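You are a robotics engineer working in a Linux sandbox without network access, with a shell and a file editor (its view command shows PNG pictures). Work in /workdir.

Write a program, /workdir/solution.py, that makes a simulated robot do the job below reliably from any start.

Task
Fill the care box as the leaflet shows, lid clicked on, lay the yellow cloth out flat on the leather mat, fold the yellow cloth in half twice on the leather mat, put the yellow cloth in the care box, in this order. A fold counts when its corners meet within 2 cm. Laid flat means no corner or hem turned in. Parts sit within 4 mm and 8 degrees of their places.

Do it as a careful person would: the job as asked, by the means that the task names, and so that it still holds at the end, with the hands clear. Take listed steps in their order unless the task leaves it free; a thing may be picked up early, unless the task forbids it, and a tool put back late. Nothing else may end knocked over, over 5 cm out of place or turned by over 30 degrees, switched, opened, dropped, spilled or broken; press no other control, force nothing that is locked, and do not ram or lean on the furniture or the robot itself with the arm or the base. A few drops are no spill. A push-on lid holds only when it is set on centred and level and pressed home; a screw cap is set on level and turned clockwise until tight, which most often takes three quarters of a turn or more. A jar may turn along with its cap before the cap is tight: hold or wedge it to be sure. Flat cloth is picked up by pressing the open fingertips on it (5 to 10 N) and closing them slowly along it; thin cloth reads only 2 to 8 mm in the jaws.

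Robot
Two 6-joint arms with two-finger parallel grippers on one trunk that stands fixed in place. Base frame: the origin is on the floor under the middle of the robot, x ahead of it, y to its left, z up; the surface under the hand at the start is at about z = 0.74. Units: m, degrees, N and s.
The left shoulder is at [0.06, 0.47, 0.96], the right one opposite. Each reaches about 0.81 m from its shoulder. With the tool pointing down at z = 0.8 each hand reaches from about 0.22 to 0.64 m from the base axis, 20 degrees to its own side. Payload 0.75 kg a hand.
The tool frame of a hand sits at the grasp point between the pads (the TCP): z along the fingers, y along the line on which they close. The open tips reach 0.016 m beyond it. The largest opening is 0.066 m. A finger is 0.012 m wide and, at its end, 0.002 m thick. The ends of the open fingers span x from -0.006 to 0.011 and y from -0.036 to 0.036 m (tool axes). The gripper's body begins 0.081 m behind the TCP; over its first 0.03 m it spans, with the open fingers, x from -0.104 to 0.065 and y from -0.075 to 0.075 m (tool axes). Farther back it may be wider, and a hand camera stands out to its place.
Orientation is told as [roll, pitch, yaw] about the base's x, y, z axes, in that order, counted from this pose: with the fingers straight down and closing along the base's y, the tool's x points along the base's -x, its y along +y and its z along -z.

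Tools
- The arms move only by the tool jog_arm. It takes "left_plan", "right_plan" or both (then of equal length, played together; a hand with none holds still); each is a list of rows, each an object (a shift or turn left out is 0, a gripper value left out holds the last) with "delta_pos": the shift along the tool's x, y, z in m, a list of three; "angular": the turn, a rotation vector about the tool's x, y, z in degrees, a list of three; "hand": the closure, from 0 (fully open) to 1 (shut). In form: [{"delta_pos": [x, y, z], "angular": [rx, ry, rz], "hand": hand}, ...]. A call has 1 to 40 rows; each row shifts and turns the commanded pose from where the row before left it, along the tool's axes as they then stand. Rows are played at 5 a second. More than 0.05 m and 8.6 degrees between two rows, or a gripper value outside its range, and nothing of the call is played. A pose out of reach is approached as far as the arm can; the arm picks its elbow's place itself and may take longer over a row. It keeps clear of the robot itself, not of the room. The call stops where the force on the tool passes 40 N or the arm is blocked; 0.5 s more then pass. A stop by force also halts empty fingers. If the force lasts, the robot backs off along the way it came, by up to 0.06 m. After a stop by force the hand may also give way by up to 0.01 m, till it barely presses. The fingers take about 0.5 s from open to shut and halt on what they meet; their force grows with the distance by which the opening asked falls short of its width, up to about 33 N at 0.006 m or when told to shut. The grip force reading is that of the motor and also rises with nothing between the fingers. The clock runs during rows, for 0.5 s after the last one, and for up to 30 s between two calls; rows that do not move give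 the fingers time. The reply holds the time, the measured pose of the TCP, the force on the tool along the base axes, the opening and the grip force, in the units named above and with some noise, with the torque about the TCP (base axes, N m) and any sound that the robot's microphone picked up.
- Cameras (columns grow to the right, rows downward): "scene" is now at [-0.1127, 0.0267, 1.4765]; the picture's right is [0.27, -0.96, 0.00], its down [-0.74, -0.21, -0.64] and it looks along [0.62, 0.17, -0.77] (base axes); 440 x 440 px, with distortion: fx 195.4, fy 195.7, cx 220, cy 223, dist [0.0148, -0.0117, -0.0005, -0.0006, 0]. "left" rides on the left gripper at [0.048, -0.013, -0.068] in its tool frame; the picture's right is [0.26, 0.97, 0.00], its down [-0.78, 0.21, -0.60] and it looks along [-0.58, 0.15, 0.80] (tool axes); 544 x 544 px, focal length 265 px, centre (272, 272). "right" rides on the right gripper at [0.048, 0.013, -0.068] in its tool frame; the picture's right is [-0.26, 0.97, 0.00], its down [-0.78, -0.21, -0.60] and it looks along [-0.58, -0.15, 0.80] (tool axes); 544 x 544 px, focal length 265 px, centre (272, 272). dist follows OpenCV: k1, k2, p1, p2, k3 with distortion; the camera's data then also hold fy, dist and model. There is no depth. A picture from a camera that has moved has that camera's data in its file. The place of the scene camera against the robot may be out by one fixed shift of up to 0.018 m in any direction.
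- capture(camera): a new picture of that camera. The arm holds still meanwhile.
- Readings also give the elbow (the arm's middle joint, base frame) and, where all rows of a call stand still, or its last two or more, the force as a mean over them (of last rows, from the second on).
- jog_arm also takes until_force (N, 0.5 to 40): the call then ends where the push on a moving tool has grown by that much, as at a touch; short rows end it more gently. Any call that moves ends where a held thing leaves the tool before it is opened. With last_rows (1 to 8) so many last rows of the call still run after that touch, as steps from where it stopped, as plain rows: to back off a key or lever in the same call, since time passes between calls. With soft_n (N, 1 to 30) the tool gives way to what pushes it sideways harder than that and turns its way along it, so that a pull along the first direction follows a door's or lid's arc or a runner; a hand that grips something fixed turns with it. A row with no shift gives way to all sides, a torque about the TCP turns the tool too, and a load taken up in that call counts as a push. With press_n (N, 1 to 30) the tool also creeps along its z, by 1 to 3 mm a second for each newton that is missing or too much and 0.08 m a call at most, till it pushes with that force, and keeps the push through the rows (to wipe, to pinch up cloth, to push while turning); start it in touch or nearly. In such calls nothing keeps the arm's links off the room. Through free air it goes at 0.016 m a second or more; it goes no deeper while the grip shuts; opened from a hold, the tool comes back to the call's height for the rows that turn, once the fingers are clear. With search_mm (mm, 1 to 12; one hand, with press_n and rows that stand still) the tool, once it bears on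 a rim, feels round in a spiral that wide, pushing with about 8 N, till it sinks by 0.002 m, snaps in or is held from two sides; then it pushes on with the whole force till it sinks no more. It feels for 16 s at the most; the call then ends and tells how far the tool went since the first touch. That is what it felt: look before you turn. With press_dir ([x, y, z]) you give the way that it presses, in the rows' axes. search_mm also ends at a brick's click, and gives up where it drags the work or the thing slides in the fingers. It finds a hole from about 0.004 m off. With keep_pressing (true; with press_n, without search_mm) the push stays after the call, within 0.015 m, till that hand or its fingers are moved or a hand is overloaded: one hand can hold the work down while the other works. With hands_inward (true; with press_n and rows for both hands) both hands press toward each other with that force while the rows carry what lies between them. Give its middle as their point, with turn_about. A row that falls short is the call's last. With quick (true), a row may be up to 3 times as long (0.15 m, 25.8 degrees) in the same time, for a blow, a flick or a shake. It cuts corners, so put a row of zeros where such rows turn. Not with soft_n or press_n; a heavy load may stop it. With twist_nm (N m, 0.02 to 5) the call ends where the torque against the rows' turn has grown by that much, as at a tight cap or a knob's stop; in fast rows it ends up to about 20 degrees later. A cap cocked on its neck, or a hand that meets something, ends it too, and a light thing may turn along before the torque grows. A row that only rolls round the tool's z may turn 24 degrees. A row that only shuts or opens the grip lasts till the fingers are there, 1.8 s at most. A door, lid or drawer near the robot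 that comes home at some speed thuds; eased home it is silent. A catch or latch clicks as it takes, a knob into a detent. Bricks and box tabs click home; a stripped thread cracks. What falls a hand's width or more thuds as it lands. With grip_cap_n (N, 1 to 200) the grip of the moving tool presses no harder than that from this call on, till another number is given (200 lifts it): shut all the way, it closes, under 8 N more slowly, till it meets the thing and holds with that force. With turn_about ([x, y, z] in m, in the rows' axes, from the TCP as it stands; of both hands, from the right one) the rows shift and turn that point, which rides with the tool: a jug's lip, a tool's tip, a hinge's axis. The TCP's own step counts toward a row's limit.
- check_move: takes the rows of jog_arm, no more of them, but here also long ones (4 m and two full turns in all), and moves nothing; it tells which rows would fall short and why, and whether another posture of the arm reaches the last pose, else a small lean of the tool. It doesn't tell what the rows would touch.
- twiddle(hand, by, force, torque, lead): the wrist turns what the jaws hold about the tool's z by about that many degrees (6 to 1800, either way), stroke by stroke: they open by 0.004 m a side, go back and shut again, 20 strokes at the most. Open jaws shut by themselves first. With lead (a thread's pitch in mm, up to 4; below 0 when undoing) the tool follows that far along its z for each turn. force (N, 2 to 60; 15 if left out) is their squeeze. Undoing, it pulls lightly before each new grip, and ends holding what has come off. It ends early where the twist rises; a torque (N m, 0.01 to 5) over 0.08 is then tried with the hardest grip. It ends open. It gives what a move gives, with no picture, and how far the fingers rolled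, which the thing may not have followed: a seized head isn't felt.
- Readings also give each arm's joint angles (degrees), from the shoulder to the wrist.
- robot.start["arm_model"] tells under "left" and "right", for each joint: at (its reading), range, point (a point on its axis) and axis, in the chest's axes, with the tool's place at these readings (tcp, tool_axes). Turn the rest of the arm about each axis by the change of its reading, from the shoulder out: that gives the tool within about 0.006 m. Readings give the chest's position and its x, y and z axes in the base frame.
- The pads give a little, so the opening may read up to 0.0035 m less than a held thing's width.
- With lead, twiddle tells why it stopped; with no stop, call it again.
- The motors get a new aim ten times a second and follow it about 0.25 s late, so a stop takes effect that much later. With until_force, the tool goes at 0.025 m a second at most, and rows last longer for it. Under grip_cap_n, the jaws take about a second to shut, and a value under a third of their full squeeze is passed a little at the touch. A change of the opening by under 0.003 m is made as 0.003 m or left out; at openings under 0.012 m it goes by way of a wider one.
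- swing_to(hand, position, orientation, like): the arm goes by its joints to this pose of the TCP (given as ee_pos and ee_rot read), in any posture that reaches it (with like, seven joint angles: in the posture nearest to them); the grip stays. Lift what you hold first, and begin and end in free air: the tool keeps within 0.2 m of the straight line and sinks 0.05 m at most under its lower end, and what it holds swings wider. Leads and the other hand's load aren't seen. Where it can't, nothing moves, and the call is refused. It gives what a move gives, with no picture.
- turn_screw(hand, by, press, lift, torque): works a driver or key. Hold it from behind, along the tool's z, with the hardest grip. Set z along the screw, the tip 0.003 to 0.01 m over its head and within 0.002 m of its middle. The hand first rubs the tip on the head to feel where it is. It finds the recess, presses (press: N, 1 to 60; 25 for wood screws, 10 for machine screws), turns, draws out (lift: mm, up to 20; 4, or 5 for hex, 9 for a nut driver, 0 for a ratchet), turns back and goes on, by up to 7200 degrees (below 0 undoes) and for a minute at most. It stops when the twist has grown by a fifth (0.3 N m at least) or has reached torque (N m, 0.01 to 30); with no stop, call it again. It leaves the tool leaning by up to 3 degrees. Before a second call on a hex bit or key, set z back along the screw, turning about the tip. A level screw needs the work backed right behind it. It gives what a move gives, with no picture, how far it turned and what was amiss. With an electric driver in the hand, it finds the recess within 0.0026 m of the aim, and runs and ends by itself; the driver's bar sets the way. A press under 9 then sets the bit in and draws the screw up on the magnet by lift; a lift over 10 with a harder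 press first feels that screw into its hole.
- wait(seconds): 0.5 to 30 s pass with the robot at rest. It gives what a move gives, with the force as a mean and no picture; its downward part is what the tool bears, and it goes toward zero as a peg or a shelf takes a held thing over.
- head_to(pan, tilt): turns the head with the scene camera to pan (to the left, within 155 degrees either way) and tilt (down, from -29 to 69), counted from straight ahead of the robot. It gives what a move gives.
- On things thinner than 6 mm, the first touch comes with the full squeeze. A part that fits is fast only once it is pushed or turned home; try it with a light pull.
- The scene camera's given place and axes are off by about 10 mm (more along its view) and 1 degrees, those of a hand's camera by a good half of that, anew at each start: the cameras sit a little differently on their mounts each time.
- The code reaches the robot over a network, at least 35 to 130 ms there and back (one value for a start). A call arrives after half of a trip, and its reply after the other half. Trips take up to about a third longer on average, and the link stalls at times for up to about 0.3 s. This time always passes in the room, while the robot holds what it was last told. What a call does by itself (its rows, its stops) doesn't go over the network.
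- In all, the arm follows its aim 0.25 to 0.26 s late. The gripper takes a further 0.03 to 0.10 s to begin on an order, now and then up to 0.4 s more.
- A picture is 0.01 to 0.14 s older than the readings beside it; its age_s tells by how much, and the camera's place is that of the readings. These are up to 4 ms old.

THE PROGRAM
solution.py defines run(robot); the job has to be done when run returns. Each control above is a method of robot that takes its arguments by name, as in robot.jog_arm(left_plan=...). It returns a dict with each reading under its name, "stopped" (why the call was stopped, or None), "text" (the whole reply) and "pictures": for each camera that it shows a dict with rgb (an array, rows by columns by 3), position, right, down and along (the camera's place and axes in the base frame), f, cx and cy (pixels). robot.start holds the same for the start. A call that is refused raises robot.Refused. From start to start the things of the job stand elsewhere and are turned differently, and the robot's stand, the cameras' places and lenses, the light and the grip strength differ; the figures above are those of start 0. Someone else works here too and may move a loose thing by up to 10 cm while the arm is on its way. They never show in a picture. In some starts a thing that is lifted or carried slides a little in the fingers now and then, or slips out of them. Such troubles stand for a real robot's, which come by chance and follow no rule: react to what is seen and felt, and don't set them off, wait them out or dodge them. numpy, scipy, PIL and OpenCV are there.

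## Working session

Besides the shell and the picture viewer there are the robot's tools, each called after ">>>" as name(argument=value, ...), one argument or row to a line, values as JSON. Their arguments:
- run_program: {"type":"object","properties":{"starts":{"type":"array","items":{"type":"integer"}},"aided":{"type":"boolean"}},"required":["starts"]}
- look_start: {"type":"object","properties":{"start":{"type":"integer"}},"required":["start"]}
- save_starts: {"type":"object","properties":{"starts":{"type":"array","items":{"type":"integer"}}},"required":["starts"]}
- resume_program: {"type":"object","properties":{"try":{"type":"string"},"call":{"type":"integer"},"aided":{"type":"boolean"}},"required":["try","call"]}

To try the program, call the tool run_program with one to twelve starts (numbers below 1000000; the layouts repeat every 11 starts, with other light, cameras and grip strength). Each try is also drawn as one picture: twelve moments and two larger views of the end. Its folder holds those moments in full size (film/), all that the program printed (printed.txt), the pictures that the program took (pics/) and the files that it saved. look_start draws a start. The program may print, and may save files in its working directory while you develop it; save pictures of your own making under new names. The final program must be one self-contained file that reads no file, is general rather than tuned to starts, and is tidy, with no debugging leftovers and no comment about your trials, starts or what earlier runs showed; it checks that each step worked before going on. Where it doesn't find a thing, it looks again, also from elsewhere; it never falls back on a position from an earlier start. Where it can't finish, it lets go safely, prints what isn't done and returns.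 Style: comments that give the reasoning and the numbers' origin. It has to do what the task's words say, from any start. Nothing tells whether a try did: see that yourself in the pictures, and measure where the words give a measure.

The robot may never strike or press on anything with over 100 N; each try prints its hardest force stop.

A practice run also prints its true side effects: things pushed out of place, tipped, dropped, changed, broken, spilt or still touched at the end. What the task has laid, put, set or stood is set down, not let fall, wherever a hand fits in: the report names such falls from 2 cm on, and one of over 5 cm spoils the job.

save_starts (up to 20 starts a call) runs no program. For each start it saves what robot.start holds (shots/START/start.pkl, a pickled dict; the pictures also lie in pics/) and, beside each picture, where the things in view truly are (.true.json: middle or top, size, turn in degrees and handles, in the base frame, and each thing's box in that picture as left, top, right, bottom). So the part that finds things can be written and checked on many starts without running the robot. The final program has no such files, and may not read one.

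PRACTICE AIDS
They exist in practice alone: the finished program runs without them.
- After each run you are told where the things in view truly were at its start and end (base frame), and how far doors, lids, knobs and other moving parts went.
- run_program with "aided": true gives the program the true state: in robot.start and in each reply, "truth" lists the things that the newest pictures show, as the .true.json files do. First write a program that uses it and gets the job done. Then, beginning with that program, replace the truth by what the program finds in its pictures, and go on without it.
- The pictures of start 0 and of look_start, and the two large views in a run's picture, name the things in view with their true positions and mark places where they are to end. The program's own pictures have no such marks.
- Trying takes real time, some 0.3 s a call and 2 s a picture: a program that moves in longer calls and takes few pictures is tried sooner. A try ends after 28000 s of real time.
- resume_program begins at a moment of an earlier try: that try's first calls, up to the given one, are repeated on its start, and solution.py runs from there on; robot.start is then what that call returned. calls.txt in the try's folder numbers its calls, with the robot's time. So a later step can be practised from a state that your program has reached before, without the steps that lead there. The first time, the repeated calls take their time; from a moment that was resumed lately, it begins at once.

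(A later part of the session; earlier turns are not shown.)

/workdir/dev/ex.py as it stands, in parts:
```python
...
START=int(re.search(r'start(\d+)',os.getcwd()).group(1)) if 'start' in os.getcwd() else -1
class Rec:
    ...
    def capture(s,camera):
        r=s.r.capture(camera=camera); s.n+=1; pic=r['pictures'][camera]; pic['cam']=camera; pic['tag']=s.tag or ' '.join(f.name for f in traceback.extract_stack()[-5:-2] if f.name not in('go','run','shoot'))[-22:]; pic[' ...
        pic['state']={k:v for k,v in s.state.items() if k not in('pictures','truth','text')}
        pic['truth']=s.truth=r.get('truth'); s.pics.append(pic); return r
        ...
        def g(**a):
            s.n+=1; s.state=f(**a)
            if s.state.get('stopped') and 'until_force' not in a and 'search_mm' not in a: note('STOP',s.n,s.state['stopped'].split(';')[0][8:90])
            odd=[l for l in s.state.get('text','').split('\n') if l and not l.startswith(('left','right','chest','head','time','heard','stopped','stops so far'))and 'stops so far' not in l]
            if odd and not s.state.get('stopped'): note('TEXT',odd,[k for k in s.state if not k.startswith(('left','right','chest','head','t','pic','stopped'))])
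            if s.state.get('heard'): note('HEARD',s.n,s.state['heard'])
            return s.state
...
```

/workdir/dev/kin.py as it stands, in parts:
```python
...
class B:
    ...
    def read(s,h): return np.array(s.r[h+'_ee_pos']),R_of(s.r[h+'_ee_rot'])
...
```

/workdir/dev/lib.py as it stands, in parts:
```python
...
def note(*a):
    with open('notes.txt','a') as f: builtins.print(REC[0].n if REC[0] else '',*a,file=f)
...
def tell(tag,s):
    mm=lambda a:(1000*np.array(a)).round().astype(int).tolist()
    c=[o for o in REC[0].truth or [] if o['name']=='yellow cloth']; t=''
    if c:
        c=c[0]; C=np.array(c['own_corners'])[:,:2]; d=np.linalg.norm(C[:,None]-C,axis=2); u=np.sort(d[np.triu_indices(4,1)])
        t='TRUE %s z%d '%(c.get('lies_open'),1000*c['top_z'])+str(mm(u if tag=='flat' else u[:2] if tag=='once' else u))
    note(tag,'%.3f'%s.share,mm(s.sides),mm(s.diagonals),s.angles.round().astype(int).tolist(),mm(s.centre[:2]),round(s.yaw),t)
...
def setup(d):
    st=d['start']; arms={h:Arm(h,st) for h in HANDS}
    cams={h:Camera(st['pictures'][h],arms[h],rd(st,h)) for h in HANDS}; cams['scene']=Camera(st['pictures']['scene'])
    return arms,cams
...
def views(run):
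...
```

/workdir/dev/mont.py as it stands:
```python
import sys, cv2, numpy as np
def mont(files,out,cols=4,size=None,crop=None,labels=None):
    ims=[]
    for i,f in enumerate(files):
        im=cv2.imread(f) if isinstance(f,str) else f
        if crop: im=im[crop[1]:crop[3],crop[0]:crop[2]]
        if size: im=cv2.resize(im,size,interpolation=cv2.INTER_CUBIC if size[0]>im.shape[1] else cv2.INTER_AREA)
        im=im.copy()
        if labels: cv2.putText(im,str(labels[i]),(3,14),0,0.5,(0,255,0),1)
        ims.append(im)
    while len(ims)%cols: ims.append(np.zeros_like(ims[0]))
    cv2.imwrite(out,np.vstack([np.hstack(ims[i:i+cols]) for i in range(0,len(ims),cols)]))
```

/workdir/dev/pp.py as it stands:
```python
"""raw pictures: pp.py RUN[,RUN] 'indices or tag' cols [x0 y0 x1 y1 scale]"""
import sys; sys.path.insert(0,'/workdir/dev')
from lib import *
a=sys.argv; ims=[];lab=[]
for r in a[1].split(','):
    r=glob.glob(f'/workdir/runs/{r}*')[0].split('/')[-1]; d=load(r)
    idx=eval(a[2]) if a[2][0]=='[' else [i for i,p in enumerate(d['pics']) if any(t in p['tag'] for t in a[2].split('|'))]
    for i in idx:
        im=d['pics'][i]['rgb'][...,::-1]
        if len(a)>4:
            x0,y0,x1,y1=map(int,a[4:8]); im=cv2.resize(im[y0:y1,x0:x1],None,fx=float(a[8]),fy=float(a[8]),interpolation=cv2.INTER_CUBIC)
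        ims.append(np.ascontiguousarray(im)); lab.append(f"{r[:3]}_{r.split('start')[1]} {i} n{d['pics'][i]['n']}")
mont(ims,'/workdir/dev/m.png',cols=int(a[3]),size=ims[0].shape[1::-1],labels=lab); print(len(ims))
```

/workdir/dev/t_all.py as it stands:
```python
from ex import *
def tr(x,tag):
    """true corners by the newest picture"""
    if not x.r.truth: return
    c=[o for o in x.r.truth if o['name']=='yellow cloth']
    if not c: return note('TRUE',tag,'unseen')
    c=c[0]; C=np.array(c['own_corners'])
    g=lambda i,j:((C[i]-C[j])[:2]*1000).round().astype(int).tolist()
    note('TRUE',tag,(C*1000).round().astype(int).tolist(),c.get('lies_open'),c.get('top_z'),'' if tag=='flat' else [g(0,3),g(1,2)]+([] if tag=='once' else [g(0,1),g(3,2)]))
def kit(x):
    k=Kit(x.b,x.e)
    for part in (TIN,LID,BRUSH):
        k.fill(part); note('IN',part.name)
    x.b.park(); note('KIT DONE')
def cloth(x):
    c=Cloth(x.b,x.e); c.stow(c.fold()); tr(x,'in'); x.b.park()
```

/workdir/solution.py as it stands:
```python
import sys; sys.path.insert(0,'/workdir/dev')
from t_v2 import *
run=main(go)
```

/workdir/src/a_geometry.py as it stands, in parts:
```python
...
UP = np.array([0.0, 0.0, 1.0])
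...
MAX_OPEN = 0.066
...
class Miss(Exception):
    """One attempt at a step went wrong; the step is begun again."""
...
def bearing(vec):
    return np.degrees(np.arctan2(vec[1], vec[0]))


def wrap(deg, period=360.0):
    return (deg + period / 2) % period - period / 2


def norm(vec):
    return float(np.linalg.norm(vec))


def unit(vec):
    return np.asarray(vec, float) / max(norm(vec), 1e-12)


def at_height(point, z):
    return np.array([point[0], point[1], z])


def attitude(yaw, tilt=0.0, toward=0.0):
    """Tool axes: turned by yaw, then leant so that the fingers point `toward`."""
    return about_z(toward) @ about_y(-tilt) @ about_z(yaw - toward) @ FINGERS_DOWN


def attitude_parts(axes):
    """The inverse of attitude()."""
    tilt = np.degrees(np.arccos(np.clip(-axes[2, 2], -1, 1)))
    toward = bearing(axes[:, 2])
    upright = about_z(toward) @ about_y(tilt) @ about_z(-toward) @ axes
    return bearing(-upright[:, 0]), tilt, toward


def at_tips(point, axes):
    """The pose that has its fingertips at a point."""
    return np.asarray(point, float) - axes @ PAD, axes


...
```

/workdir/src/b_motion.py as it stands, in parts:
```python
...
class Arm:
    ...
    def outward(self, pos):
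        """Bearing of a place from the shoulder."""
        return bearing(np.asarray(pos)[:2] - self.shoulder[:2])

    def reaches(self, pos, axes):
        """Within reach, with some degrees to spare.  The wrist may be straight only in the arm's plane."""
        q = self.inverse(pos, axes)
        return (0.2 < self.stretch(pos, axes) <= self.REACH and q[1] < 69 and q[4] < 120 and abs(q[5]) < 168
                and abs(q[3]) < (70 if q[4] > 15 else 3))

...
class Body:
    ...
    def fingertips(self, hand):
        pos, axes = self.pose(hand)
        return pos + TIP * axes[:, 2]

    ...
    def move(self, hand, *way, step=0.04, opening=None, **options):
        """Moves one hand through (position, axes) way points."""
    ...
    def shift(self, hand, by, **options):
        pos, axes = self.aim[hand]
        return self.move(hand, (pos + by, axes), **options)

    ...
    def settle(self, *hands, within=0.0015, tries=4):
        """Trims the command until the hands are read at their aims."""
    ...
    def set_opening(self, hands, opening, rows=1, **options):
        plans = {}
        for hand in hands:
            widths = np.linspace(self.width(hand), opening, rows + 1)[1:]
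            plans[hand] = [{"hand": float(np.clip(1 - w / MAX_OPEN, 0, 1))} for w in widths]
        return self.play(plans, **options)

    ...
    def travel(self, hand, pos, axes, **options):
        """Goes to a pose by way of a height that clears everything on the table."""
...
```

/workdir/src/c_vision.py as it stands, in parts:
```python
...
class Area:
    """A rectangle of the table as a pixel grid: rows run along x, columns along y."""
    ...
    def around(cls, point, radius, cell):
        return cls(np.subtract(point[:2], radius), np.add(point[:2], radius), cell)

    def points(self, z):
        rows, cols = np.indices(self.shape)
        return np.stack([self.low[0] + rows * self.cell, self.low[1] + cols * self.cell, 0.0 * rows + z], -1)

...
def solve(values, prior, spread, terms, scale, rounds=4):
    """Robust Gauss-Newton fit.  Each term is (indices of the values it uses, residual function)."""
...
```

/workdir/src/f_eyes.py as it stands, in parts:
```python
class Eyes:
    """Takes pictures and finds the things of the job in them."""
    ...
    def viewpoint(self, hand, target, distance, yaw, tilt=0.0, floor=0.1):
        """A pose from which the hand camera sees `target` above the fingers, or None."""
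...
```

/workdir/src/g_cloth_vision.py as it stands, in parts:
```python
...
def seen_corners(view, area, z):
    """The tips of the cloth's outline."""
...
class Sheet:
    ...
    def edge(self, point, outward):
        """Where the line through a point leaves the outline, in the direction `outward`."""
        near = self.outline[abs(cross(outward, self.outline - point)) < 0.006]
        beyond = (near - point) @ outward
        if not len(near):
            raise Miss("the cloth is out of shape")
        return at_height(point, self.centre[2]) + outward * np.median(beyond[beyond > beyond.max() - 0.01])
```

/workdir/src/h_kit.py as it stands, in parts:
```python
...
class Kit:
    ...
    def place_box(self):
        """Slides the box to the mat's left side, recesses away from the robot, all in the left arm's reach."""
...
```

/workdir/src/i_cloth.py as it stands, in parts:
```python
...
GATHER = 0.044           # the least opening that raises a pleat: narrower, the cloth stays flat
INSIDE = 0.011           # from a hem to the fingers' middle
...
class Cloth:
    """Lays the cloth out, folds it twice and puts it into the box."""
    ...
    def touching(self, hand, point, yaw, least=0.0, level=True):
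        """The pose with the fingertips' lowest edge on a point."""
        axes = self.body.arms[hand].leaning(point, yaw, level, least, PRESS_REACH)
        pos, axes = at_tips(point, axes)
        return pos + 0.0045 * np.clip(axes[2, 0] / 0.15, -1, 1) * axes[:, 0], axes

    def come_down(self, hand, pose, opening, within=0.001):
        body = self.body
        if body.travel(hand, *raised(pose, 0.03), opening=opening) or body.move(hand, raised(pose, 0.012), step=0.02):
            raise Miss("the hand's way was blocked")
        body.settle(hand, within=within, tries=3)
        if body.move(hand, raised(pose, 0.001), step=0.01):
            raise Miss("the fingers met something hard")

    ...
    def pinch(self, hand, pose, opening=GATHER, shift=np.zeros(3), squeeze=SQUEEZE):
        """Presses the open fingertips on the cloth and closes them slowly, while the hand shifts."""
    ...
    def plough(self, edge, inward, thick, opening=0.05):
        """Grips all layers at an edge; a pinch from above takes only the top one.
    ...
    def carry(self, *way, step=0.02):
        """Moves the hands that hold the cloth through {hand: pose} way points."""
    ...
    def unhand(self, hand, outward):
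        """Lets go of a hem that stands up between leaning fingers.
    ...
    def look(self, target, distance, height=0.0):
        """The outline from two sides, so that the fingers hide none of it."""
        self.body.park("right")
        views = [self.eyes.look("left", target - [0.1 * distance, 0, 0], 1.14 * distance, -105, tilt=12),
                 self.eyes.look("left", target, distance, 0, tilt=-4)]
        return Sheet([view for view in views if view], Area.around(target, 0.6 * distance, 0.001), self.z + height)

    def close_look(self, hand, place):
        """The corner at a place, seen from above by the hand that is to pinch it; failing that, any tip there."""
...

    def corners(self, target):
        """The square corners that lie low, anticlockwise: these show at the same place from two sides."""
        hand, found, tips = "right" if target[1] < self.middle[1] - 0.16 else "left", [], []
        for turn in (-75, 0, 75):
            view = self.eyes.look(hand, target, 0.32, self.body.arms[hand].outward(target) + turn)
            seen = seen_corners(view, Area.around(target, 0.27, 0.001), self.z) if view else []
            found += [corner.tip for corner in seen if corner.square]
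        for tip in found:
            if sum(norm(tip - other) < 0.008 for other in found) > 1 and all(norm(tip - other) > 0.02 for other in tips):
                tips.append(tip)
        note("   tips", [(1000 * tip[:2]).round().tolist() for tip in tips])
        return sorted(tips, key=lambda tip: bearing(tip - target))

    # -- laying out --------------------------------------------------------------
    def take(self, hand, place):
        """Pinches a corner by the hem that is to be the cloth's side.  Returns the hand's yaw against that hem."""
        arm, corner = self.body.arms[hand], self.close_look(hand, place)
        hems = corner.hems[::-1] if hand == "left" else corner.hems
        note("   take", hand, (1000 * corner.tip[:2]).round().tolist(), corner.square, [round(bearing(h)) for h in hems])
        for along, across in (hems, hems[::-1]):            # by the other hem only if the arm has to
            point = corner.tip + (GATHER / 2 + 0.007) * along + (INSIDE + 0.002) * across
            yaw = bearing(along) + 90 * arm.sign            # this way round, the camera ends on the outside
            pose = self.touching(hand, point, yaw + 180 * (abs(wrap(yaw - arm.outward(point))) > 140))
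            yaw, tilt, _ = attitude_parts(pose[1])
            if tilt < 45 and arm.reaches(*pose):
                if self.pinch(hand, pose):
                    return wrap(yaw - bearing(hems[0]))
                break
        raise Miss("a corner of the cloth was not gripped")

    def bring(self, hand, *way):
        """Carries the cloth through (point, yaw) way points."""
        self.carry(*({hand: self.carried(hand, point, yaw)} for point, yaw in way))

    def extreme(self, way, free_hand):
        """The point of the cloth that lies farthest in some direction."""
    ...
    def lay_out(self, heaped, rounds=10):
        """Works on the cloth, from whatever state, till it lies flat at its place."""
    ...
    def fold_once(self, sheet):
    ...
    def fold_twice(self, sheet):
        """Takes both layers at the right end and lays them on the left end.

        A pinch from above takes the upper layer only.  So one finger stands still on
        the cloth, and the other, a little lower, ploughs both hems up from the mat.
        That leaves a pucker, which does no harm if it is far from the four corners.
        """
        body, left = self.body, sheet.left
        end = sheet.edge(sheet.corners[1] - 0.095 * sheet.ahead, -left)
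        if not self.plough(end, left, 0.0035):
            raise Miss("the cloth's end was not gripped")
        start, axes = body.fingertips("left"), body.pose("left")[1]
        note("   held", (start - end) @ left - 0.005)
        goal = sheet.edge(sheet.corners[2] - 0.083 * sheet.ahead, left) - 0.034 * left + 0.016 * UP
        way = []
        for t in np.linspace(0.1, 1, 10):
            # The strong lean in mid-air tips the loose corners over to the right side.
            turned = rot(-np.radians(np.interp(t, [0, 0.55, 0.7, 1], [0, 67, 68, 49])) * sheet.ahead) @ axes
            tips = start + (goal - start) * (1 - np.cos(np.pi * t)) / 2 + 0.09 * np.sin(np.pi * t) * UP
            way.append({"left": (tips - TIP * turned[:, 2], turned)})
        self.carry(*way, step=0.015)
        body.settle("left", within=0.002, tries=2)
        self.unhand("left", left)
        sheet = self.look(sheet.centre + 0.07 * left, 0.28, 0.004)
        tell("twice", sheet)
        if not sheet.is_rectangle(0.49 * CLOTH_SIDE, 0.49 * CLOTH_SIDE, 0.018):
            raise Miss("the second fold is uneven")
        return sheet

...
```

View /workdir/dev/m.png

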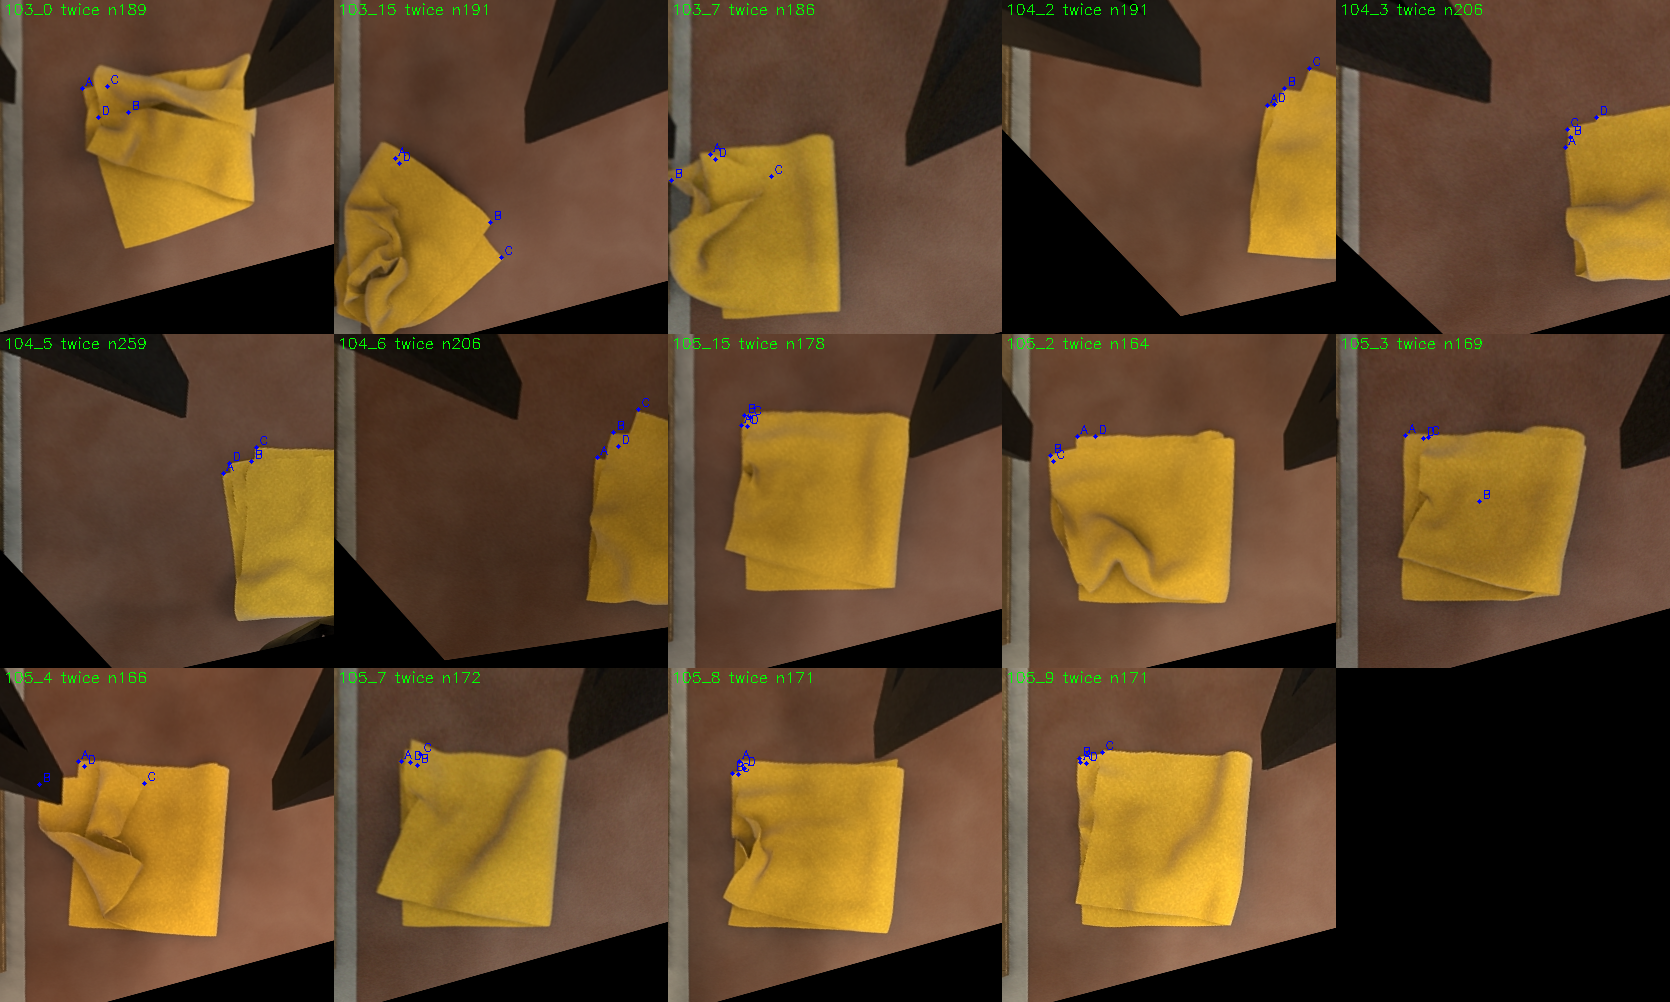

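```bash
cd /workdir && for f in t_tent t_two t_ip t_eg t_pl; do echo "### $f"; cat dev/$f.py; done; sed -n 20,70p dev/ex.py
```

```text
### t_tent
from t_all import *
def tent(c,s,a=0.0,w=0.05,back=0.04,end=0.1,lean=45):
    b=c.body; left=s.left
    spot=s.corners.mean(0)+a*s.ahead
    ok=c.pinch('left',c.touching('left',at_height(spot,c.z+0.002),s.yaw),w)
    if b.width('left')>0.005: note('full',b.shut('left',200))
    tips,axes=b.fingertips('left'),b.pose('left')[1]
    def at(d,h,l):
        turn=rot(np.radians(l)*np.cross(UP,left)); return {'left':(tips+d*left+h*UP-TIP*turn@axes[:,2],turn@axes)}
    c.carry(at(0,0.165,0),step=0.015); probe('up')
    c.carry(at(-back-0.01,0.16,20),*(at((end+back)*t-back,0.135-0.119*t,20+(lean-20)*t) for t in np.linspace(0,1,6)),step=0.012); probe('down')
    c.let_go(['left'],0.02,0.025)
    s=c.look(tips+(end-0.06)*left,0.28,0.004); tell('twice',s); return s
def go(x):
    c=Cloth(x.b,x.e); b=x.b; J=nextjob()
    s=c.look(c.middle,0.34,0.001); s=tent(c,s,**J); tr(x,'twice')
### t_two
from t_all import *
def spin(c,s,by=90,shift=(0.0,-0.075),force=3):
    b=c.body; place=s.centre+[*shift,0]; first=s.yaw
    c.come_down('left',at_tips(s.centre+0.002*UP,attitude(first)),MAX_OPEN,within=0.002)
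    c.rub('left',force,*(at_tips(s.centre+t*(place-s.centre)+0.003*UP,attitude(first+t*by)) for t in (0.5,1)))
    b.shift('left',0.04*UP,step=0.015)
    s=c.look(place,0.36,0.001); tell('once',s); return s
def tent2(c,sheet,leans=(22,33),ins=(0.013,0.011),w=0.05,order=('right','left'),end=0.085,back=0.04,low=0.016,slack=0.003):
    body,corners=c.body,sheet.corners
    middles = {"right": (corners[0] + corners[1]) / 2, "left": (corners[2] + corners[3]) / 2}
    left = unit(middles["left"] - middles["right"]); near = np.cross(UP, left)
    spots = {"left": sheet.edge(middles["left"], left) - ins[0] * left, "right": sheet.edge(middles["right"], -left) + ins[1] * left}
    poses={'left':c.touching("left", spots["left"], bearing(-left),leans[0]),'right':c.touching("right", spots["right"], bearing(left), leans[1])}
    for h in order:
        if not c.pinch(h,poses[h],w,squeeze=200): raise Miss('grip')
    held = {hand: (body.fingertips(hand), body.pose(hand)[1]) for hand in HANDS}
    def both(nearer, height, lean):
        turn = rot(np.radians(lean) * np.cross(UP, near))
        return {hand: (tips + nearer * near + height * UP + slack/2*left*(1 if hand=='right' else -1) - TIP * turn @ axes[:, 2], turn @ axes) for hand, (tips, axes) in held.items()}
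    c.carry(both(0, 0.05, 0), step=0.015); body.robot.tag='lift'; c.eyes.shoot('left'); body.robot.tag=''; probe('lift')
    c.carry(both(0, 0.165, 0), step=0.015); probe('up')
    c.carry(both(-back-0.01, 0.16, 20), *(both((end+back) * t - back, 0.135 - (0.135-low) * t, 20 + 25 * t) for t in np.linspace(0, 1, 6)), step=0.012); probe('down')
    c.let_go(HANDS, 0.02, 0.025)
    s=c.look(sheet.centre, 0.28, 0.004); tell('twice',s); return s
def go(x):
    c=Cloth(x.b,x.e); b=x.b; J=nextjob()
    if J.pop('spin',0): s=spin(c,c.look(c.middle,0.34,0.001))
    else: s=c.look(c.middle+[0,-0.07,0],0.36,0.001)
    tent2(c,s,**J); tr(x,'twice')
### t_ip
from t_all import *
def go(x):
    c=Cloth(x.b,x.e); b=x.b; J=nextjob()
    for k,o in enumerate(J['L']):
        s=c.look(c.middle,0.34,0.001); side=(-1,1)[k%2]; ends=s.corners[1 if side<0 else 2]; inward=-side*s.left; w=o.get('w',0.05)
        ij=[1,2] if side<0 else [0,3]
        if o['t']=='across':
            p=s.edge(ends-0.03*s.ahead,side*s.left)+(w/2+0.014)*inward; yaw=s.yaw; out=-inward
        else:
            p=s.edge(ends-(w/2+0.012)*s.ahead,side*s.left)+0.016*inward; yaw=s.yaw-90; out=s.ahead
        c.pinch('left',c.touching('left',at_height(p,c.z+0.002),yaw),w)
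        b.shift('left',0.06*UP,step=0.015); x.cap('left','up'); C=np.array(x.T('yellow cloth')['own_corners'])
        note(o,'W up',b.width('left'),'z up/low',(1000*(C[ij,2]-0.743)).round())
        c.set_down({'left':(at_height(p,c.z+0.002)-0.022*out,out)})
### t_eg
from t_all import *
def edge_pinch(c,hand,p,inward,w=0.05,gap=0.005,roll=3,pin=1.0,force=8,squeeze=15,n=7,sweep=0):
    b=c.body; A=b.arms[hand]; out=A.outward(p); yaw=out+wrap(bearing(inward)+90-out,180)
    mid=at_height(p,c.z)+(w/2-gap)*inward; pos,axes=c.touching(hand,mid,yaw)
    turn=rot(np.radians(-roll)*np.cross(UP,inward)); pose=(pos+TIP*(axes-turn@axes)[:,2]+0.001*UP,turn@axes)
    c.come_down(hand,pose,w); b.press(hand,force,[{}]*5); t0=b.fingertips(hand); a0=b.pose(hand)[1]
    pos,axes=b.aim[hand]; way=[]
    for k in range(1,n+1):
        tn=rot(np.radians(-sweep*k/n)*np.cross(UP,inward)); way.append((pos+TIP*(axes-tn@axes)[:,2]+pin*w/2*k/n*inward,tn@axes))
    rows=b.rows(hand,way)
    for r,v in zip(rows,np.linspace(w,0,n+1)[1:]): r['hand']=float(1-v/MAX_OPEN)
    b.press(hand,force,rows+[{}],grip_cap_n=squeeze); W=[b.width(hand)]
    if W[0]>0.006: b.press(hand,force,[{'hand':1.0},{},{}],grip_cap_n=squeeze); W.append(b.width(hand))
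    return 'roll %.1f>%.1f at %.1f moved %.0f W %s'%(np.degrees(a0[:,2]@inward),np.degrees(b.pose(hand)[1][:,2]@inward),1000*(t0-mid)@inward,1000*(b.fingertips(hand)-t0)@inward,W)
def go(x):
    c=Cloth(x.b,x.e); b=x.b; J=nextjob()
    for k,o in enumerate(J['L']):
        s=c.look(c.middle,0.34,0.001); side=(-1,1)[k%2]; ends=s.corners[1 if side<0 else 2]
        p=s.edge(ends-J.get('a',0.03)*s.ahead,side*s.left); inward=-side*s.left
        C0=np.array(x.T('yellow cloth')['own_corners']); ij=[1,2] if side<0 else [0,3]
        r=edge_pinch(c,'left',p,inward,**o); t=b.fingertips('left'); ax=b.aim['left'][1]
        b.shift('left',0.045*UP+0.005*inward,step=0.015); w1=b.width('left'); x.cap('left','up')
        C=np.array(x.T('yellow cloth')['own_corners']); 
        note(o,r,'W up',w1,'stagger',round(1000*(C0[ij[0]]-C0[ij[1]])@inward),'z up/low',(1000*(C[ij,2]-0.743)).round())
        b.move('left',at_tips(at_height(p,c.z+0.012)+0.025*inward,ax),step=0.012); c.let_go(['left'],0.05,0.0)
### t_pl
from t_all import *
def plough(c,edge,inward,thick,opening,push,gap=0.005,lean=0):
    yaw = wrap(bearing(inward) + 90, 180)
    pos, axes = c.touching("left", at_height(edge, c.z + thick / 2) + (opening / 2 - gap) * inward, yaw)
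    turned = rot((thick / opening) * np.cross(inward, UP)) @ axes
    return c.pinch("left", (pos + TIP * (axes - turned)[:, 2], turned), opening, push * opening * inward, 200)
def go(x):
    c=Cloth(x.b,x.e); b=x.b; J=dict(out=90,side=0,wide=0.035,push=0.6,thick=0.006,high=0.042,gap=0.005,rel=0); J.update(nextjob()); note(J); g=type('J',(),J)
    s=c.look(np.array([0.413,c.middle[1],c.z]),0.28,0.004); tell('turned',s); probe('before')
    out=heading(s.yaw+g.out); edge=s.edge(s.centre+g.side*np.cross(UP,out),out)
    plough(c,edge,-out,g.thick,g.wide,g.push,g.gap); probe('shut'); x.r.tag='grip'; x.e.shoot('left'); x.r.tag=''
    p=b.fingertips('left'); R=b.aim['left'][1]; yaw=attitude_parts(R)[0]
    c.carry({'left':c.carried('left',p+0.035*out+g.high*UP,yaw)},{'left':c.carried('left',p+0.08*out+g.high*UP,yaw)},step=0.015); probe('dragged')
    x.r.tag='grip'; x.e.shoot('left'); x.r.tag=''
    c.carry({'left':c.carried('left',p+0.105*out+0.012*UP,yaw)},step=0.015)
    if g.rel: c.unhand('left',out)
    else: c.let_go(['left'],0.03,0.0)
    s=c.look(s.centre+0.08*out,0.28,0.004); tell('end',s); probe('end')
            return s.state
        return g
def calstate(e): return dict(off={h:e.body.arms[h].offsets for h in HANDS},cams={n:(c.error,c.grey,getattr(c,'mount',None)) for n,c in e.cameras.items()},fingers={n:c.fingers for n,c in e.cameras.items()},mat=e.mat,box=e.box)
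def restore(c,arms,cams):
    for h in HANDS: arms[h].offsets=c['off'][h]
    for n,(a,b,m) in c['cams'].items(): cams[n].error=a; cams[n].grey=b; cams[n].mount=m
    for n,f in c.get('fingers',{}).items(): cams[n].fingers=f
class LBody(Body):
    def play(s,plans,**o):
        before={h:s.reading(h) for h in plans}; cmd={h:s.command[h] for h in plans}
        r=Body.play(s,plans,**o)
        s.__dict__.setdefault('log',[]).extend(dict(h=h,n=s.robot.n,cmd=cmd[h],before=before[h],read=s.reading(h),o=o,stop=r,rows=len(plans[h])) for h in plans)
        return r
    def settle(s,*hands,**k):
        n=s.robot.n; m0=[s.aim[h][0]-s.pose(h)[0] for h in hands]; Body.settle(s,*hands,**k)
        s.__dict__.setdefault('slog',[]).extend((h,s.robot.n-n,m,s.aim[h][0]-s.pose(h)[0],k) for h,m in zip(hands,m0))
class X:
    def __init__(s,robot,survey=False):
        s0=pickle.load(open('/workdir/shots/0/start.pkl','rb'))
        if len(robot.start.get('pictures',{}))<3:
            st=dict(robot.start)
            if 'left_ee_pos' not in st: st=dict(robot.wait(seconds=0.5))
            st['arm_model']=s0['arm_model']; st['pictures']=s0['pictures']; robot.start=st
        s.r=REC[0]=Rec(robot); lib.print=note; s.b=LBody(s.r); s.e=Eyes(s.b); f=f'/workdir/dev/cal/{START}.pkl'
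        if os.path.exists(f) and not survey:
            c=pickle.load(open(f,'rb')); restore(c,s.b.arms,s.e.cameras); s.e.mat=c['mat']; s.e.box=c['box']
            for h in HANDS: s.b.resync(h)
            s.b.park() if robot.start['time']==0 else 0
            if robot.start['time']==0: s.b.state=s.r.head_to(pan=12,tilt=53)
        else:
            s.e.survey(); pickle.dump(calstate(s.e),open(f,"wb"))
    def cap(s,cam,tag=''):
        s.r.tag=tag; v=View(s.r.capture(camera=cam)['pictures'][cam],s.e.cameras[cam]); s.r.tag=''; return v
    def T(s,name): return T(s.r.truth,name)
    def cloth(s,tag=''):
        s.cap('scene',tag); c=s.T('yellow cloth'); C=np.array(c['own_corners'])
        print(s.r.n,tag,'cloth',(C*1000).round().astype(int).tolist(),c.get('lies_open'),c.get('top_z'),{k:v for k,v in c.items() if k not in('own_corners','lies_open','top_z','name','corners','box','centre')} or '')
        s.off=s.e.mat[:3]-np.array([0.455,0.195+0.05*(START%11==8),0.742]); return C+s.off[:C.shape[1]]
    def st(s,h,tag=''):
        S=s.b.state; print(s.r.n,tag,h,'t',S['time'],'tip',s.b.fingertips(h),'F',S[h+'_wrist_force'],'w',S[h+'_width'],S[h+'_finger_force'],{k:v for k,v in S.items() if not k.startswith(('left','right','chest','head','t','pic','stopped'))} or '')
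    def save(s): pickle.dump({'pics':s.r.pics,'start':s.r.start,'cal':calstate(s.e),'log':s.b.__dict__.get('log'),'slog':s.b.__dict__.get('slog')},open('data.pkl','wb'))
    def P(s,h,tip,yaw,least=0,R=None,level=False):
        tip=np.array(tip,float); R=s.b.arms[h].leaning(tip,yaw,level,least) if R is None else R; return tip-TIP*R[:,2],R
def main(go,**k):
    def run(robot):
        x=X(robot,**k)
        try: go(x)
        except Exception as e: note(traceback.format_exc()); print(repr(e))
        finally: x.save()
    return run
def pinch(x,h,p,yaw,w=0.036,zt=0.741,press=6,n=6,cap=False,R=None,least=0,roll=0,sweep=0,soft=None,tag='',gcap=200,wend=0.0):
```

```bash
cd /workdir && python3 - <<'E'
import re
p='src/i_cloth.py'; s=open(p).read()
a=s.index("    def corners(self, target):"); b=s.index("    # -- laying out")
s=s[:a]+'''    def corners(self, target):
        """The square corners that lie low, anticlockwise.  A raised fold may look like one, so heights are triangulated."""
        hand, seen, tips = "right" if target[1] < self.middle[1] - 0.16 else "left", [], []
        for turn in (-75, 0, 75):
            view = self.eyes.look(hand, target, 0.32, self.body.arms[hand].outward(target) + turn)
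            seen += [(corner, view) for corner in (seen_corners(view, Area.around(target, 0.27, 0.001), self.z) if view else [])]
        for first, _ in seen:
            same = [(corner, view) for corner, view in seen if norm(corner.tip - first.tip) < 0.02]
            if len({id(view) for corner, view in same if corner.square}) > 1:
                tip = meeting_point([(view.pos, corner.tip) for corner, view in same])
                if tip[2] < self.z + 0.009 and all(norm(tip - other) > 0.03 for other in tips):
                    tips.append(at_height(tip, self.z))
        note("   tips", [(1000 * tip[:2]).round().tolist() for tip in tips])
        return sorted(tips, key=lambda tip: bearing(tip - target))

'''+s[b:]
a=s.index("    def take(self, hand, place):"); b=s.index("    def bring(self")
s=s[:a]+'''    def take(self, hand, place):
        """Pinches a corner by the hem that is to be the cloth's side.  Returns the hand's yaw against that hem."""
        body, arm = self.body, self.body.arms[hand]
        for deeper in (0.0, 0.004, 0.008):
            corner = self.close_look(hand, place)
            hems, place = corner.hems[::-1] if hand == "left" else corner.hems, corner.tip
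            note("   take", hand, (1000 * corner.tip[:2]).round().tolist(), corner.square, [round(bearing(h)) for h in hems])
            for along, across in (hems, hems[::-1]):            # by the other hem only if the arm has to
                point = place + (GATHER / 2 + 0.007 + deeper) * along + (INSIDE + 0.002 + deeper / 2) * across
                yaw = bearing(along) + 90 * arm.sign            # this way round, the camera ends on the outside
                pose = self.touching(hand, point, yaw + 180 * (abs(wrap(yaw - arm.outward(point))) > 140))
                yaw, tilt, _ = attitude_parts(pose[1])
                if tilt < 45 and arm.reaches(*pose):
                    if self.pinch(hand, pose):
                        return wrap(yaw - bearing(hems[0]))
                    body.shift(hand, 0.03 * UP, step=0.015)
                    body.set_opening([hand], MAX_OPEN, grip_cap_n=200)
                    break
        raise Miss("a corner of the cloth was not gripped")

'''+s[b:]
open(p,'w').write(s)
p='src/a_geometry.py'; s=open(p).read()
s=s.replace('''def attitude(yaw''','''def meeting_point(lines):
    """The point nearest to some lines, each given by two of its points."""
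    across = [np.eye(3) - np.outer(unit(b - a), unit(b - a)) for a, b in lines]
    return np.linalg.solve(sum(across), sum(m @ a for m, (a, _) in zip(across, lines)))


def attitude(yaw''',1)
open(p,'w').write(s)
E
python3 dev/pp.py 108_start0,108_start1,108_start3,108_start8 "take close" 4 100 0 480 330 1.0; grep -n "pinch\|take" runs/108_start[0138]/notes.txt | head -30
```

```text
54
runs/108_start0/notes.txt:3:37    take right [487.0, -226.0] True [130, -143]
runs/108_start0/notes.txt:4:44    pinch right [ 1.7  2.1 -2.2] 0
runs/108_start0/notes.txt:6:49    take left [326.0, -167.0] True [25, -66]
runs/108_start0/notes.txt:7:56    pinch left [ 0.6 -2.7 -0.9] 38
runs/108_start0/notes.txt:12:78    take right [460.0, -168.0] True [143, -122]
runs/108_start0/notes.txt:13:85    pinch right [ 3.2  0.5 -2.5] 0
runs/108_start0/notes.txt:18:118    take right [272.0, -135.0] True [10, 112]
runs/108_start0/notes.txt:19:125    pinch right [ 1.5 -0.4 -2.2] 0
runs/108_start0/notes.txt:22:137    take left [348.0, 55.0] False [-146, 134]
runs/108_start0/notes.txt:23:144    pinch left [ 0.7 -4.   3.2] 0
runs/108_start1/notes.txt:3:37    take right [494.0, -222.0] True [132, -141]
runs/108_start1/notes.txt:4:42    pinch right [ 1.4  1.4 -3.8] 0
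runs/108_start1/notes.txt:6:47    take left [332.0, -165.0] True [26, -67]
runs/108_start1/notes.txt:7:54    pinch left [ 2.6 -2.9  0.1] 37
runs/108_start1/notes.txt:11:89    pinch left [ 2.1 -2.3  0.8] 0
runs/108_start1/notes.txt:13:97    pinch right [1.6 2.9 0.4] 24
runs/108_start1/notes.txt:17:117    pinch left [ 0.1  0.3 -1.4] 4
runs/108_start1/notes.txt:25:151    take left [503.0, 359.0] True [-85, -175]
runs/108_start1/notes.txt:26:157    pinch left [ 2.8 -2.   2. ] 0
runs/108_start1/notes.txt:35:213    take left [427.0, 219.0] True [176, 85]
runs/108_start1/notes.txt:36:218    pinch left [ 1.3 -0.7  0.2] 0
runs/108_start1/notes.txt:39:228    take left [337.0, 173.0] True [82, -4]
runs/108_start1/notes.txt:40:235    pinch left [ 3.4 -1.3  1.1] 0
runs/108_start1/notes.txt:43:245    take left [392.0, 209.0] True [120, 30]
runs/108_start1/notes.txt:44:251    pinch left [0.3 0.1 1.5] 0
runs/108_start3/notes.txt:3:41    take right [491.0, -223.0] True [131, -142]
runs/108_start3/notes.txt:4:47    pinch right [ 1.7  0.5 -0.1] 0
runs/108_start3/notes.txt:6:52    take left [330.0, -169.0] True [18, -75]
runs/108_start3/notes.txt:7:58    pinch left [ 2.1 -4.9  4.4] 40
runs/108_start3/notes.txt:11:92    pinch left [0.6 0.3 0.4] 0
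```

View /workdir/dev/m.png

```text
read_image /workdir/dev/m.png failed: ret.returncode=1, ret.stderr=b'convert: the picture is 1520x4620 pixels; each side may be at most 4096\n'
```

```bash
cd /workdir && cat > dev/t_v3.py <<'E'
from t_all import *
def snap(x,tag,cams=('left','right')):
    for h in cams:
        x.r.tag='snap '+tag; x.r.capture(camera=h); x.r.tag=''
    c=[o for o in x.r.truth or [] if o['name']=='yellow cloth']
    if c:
        C=np.array(c[0]['own_corners'])*1000; g=lambda i,j:(C[i]-C[j]).round().astype(int).tolist(); note('   P',tag,'DA',g(3,0),'BA',g(1,0),'CA',g(2,0),'top',round(1000*c[0]['top_z']))
def wipe(x,c,corner,left,ahead,inside=0.035,opening=0.045,h=0.007):
    b=c.body; yaw=bearing(-left)
    p=at_height(corner,c.z+h)-inside*ahead
    c.come_down('left',at_tips(p-0.065*left,attitude(yaw)),opening,within=0.002)
    b.move('left',at_tips(p-0.005*left,attitude(yaw)),at_tips(p+0.01*left+0.02*UP,attitude(yaw)),step=0.01)
    b.shift('left',0.03*UP); b.set_opening(['left'],MAX_OPEN)
def fold2(x,c,sheet,a,short,leans,ts,opening=0.05,H=0.09):
    body, left, ahead = c.body, sheet.left, sheet.ahead
    end = sheet.edge(sheet.corners[1] - a * ahead, -left)
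    if not c.plough(end, left, 0.0035, opening): raise Miss("the cloth's end was not gripped")
    body.travel('right',*x.e.viewpoint('right',at_height(sheet.centre+0.02*left,c.z+0.03),0.36,75,tilt=52,floor=0.13))
    snap(x,'shut')
    start, axes = body.fingertips("left"), body.pose("left")[1]
    goal = sheet.edge(sheet.corners[2] - (a-short) * ahead, left) - (opening-0.016) * left + 0.016 * UP
    def at(tips,lean):
        turned = rot(-np.radians(lean) * ahead) @ axes
        return {"left": (tips - TIP * turned[:, 2], turned)}
    arc=lambda t: at(start + (goal - start) * (1 - np.cos(np.pi * t)) / 2 + H * np.sin(np.pi * t) * UP, np.interp(t, ts, leans))
    last=0
    for t in (0.3,0.5,0.7,0.85,1.0):
        c.carry(*map(arc,np.arange(last+0.05,t+0.01,0.05)),step=0.015); last=t
        if t==1: body.settle("left", within=0.002, tries=2)
        snap(x,str(t))
    if leans[-1]<49: c.carry(at(goal,49)); snap(x,'leant')
    c.unhand("left", left); snap(x,'free',['right'])
    wipe(x,c,sheet.corners[2],left,ahead); snap(x,'wiped',['right'])
    sheet = c.look(sheet.centre + 0.07 * left, 0.28, 0.004); tell("twice", sheet)
def go(x):
    c=Cloth(x.b,x.e); i=START if START<11 else 11
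    Kit(x.b,x.e).place_box()
    s=c.lay_out(True,2); s=c.fold_once(s)
    J=[dict(leans=(0,67,68,49),ts=(0,0.55,0.7,1)),dict(leans=(0,67,0,0),ts=(0,0.45,0.6,1)),dict(leans=(0,67,25,25),ts=(0,0.5,0.65,1))][i%3]
    J.update(a=(0.07,0.055)[i//3%2],short=0.012); note(J)
    fold2(x,c,s,**J)
E
sed -i 's/t_v2/t_v3/' solution.py; cat solution.py; python3 - <<'E'
import sys; sys.path.insert(0,'/workdir/dev')
from lib import *
d,V=views('108_start3'); arms,cams=setup(d)
class B: pass
b=B(); b.arms=arms; e=Eyes.__new__(Eyes); e.body=b; e.cameras=cams
p=e.viewpoint('right',np.array([0.41,0.21,0.775]),0.36,75,tilt=52,floor=0.13); print(p, attitude_parts(p[1]))
E
```

```text
import sys; sys.path.insert(0,'/workdir/dev')
from t_v3 import *
run=main(go)
(array([ 0.294, -0.012,  0.905]), array([[-0.087, -0.929,  0.361],
       [-0.632,  0.331,  0.701],
       [-0.77 , -0.167, -0.616]])) (np.float64(75.0), np.float64(52.0), np.float64(62.76485330069748))
```

```bash
cd /workdir && sed -i 's/c.z+0.03),0.36,75/c.z+0.03),0.42,75/' dev/t_v3.py
```

```text
(no output)
```

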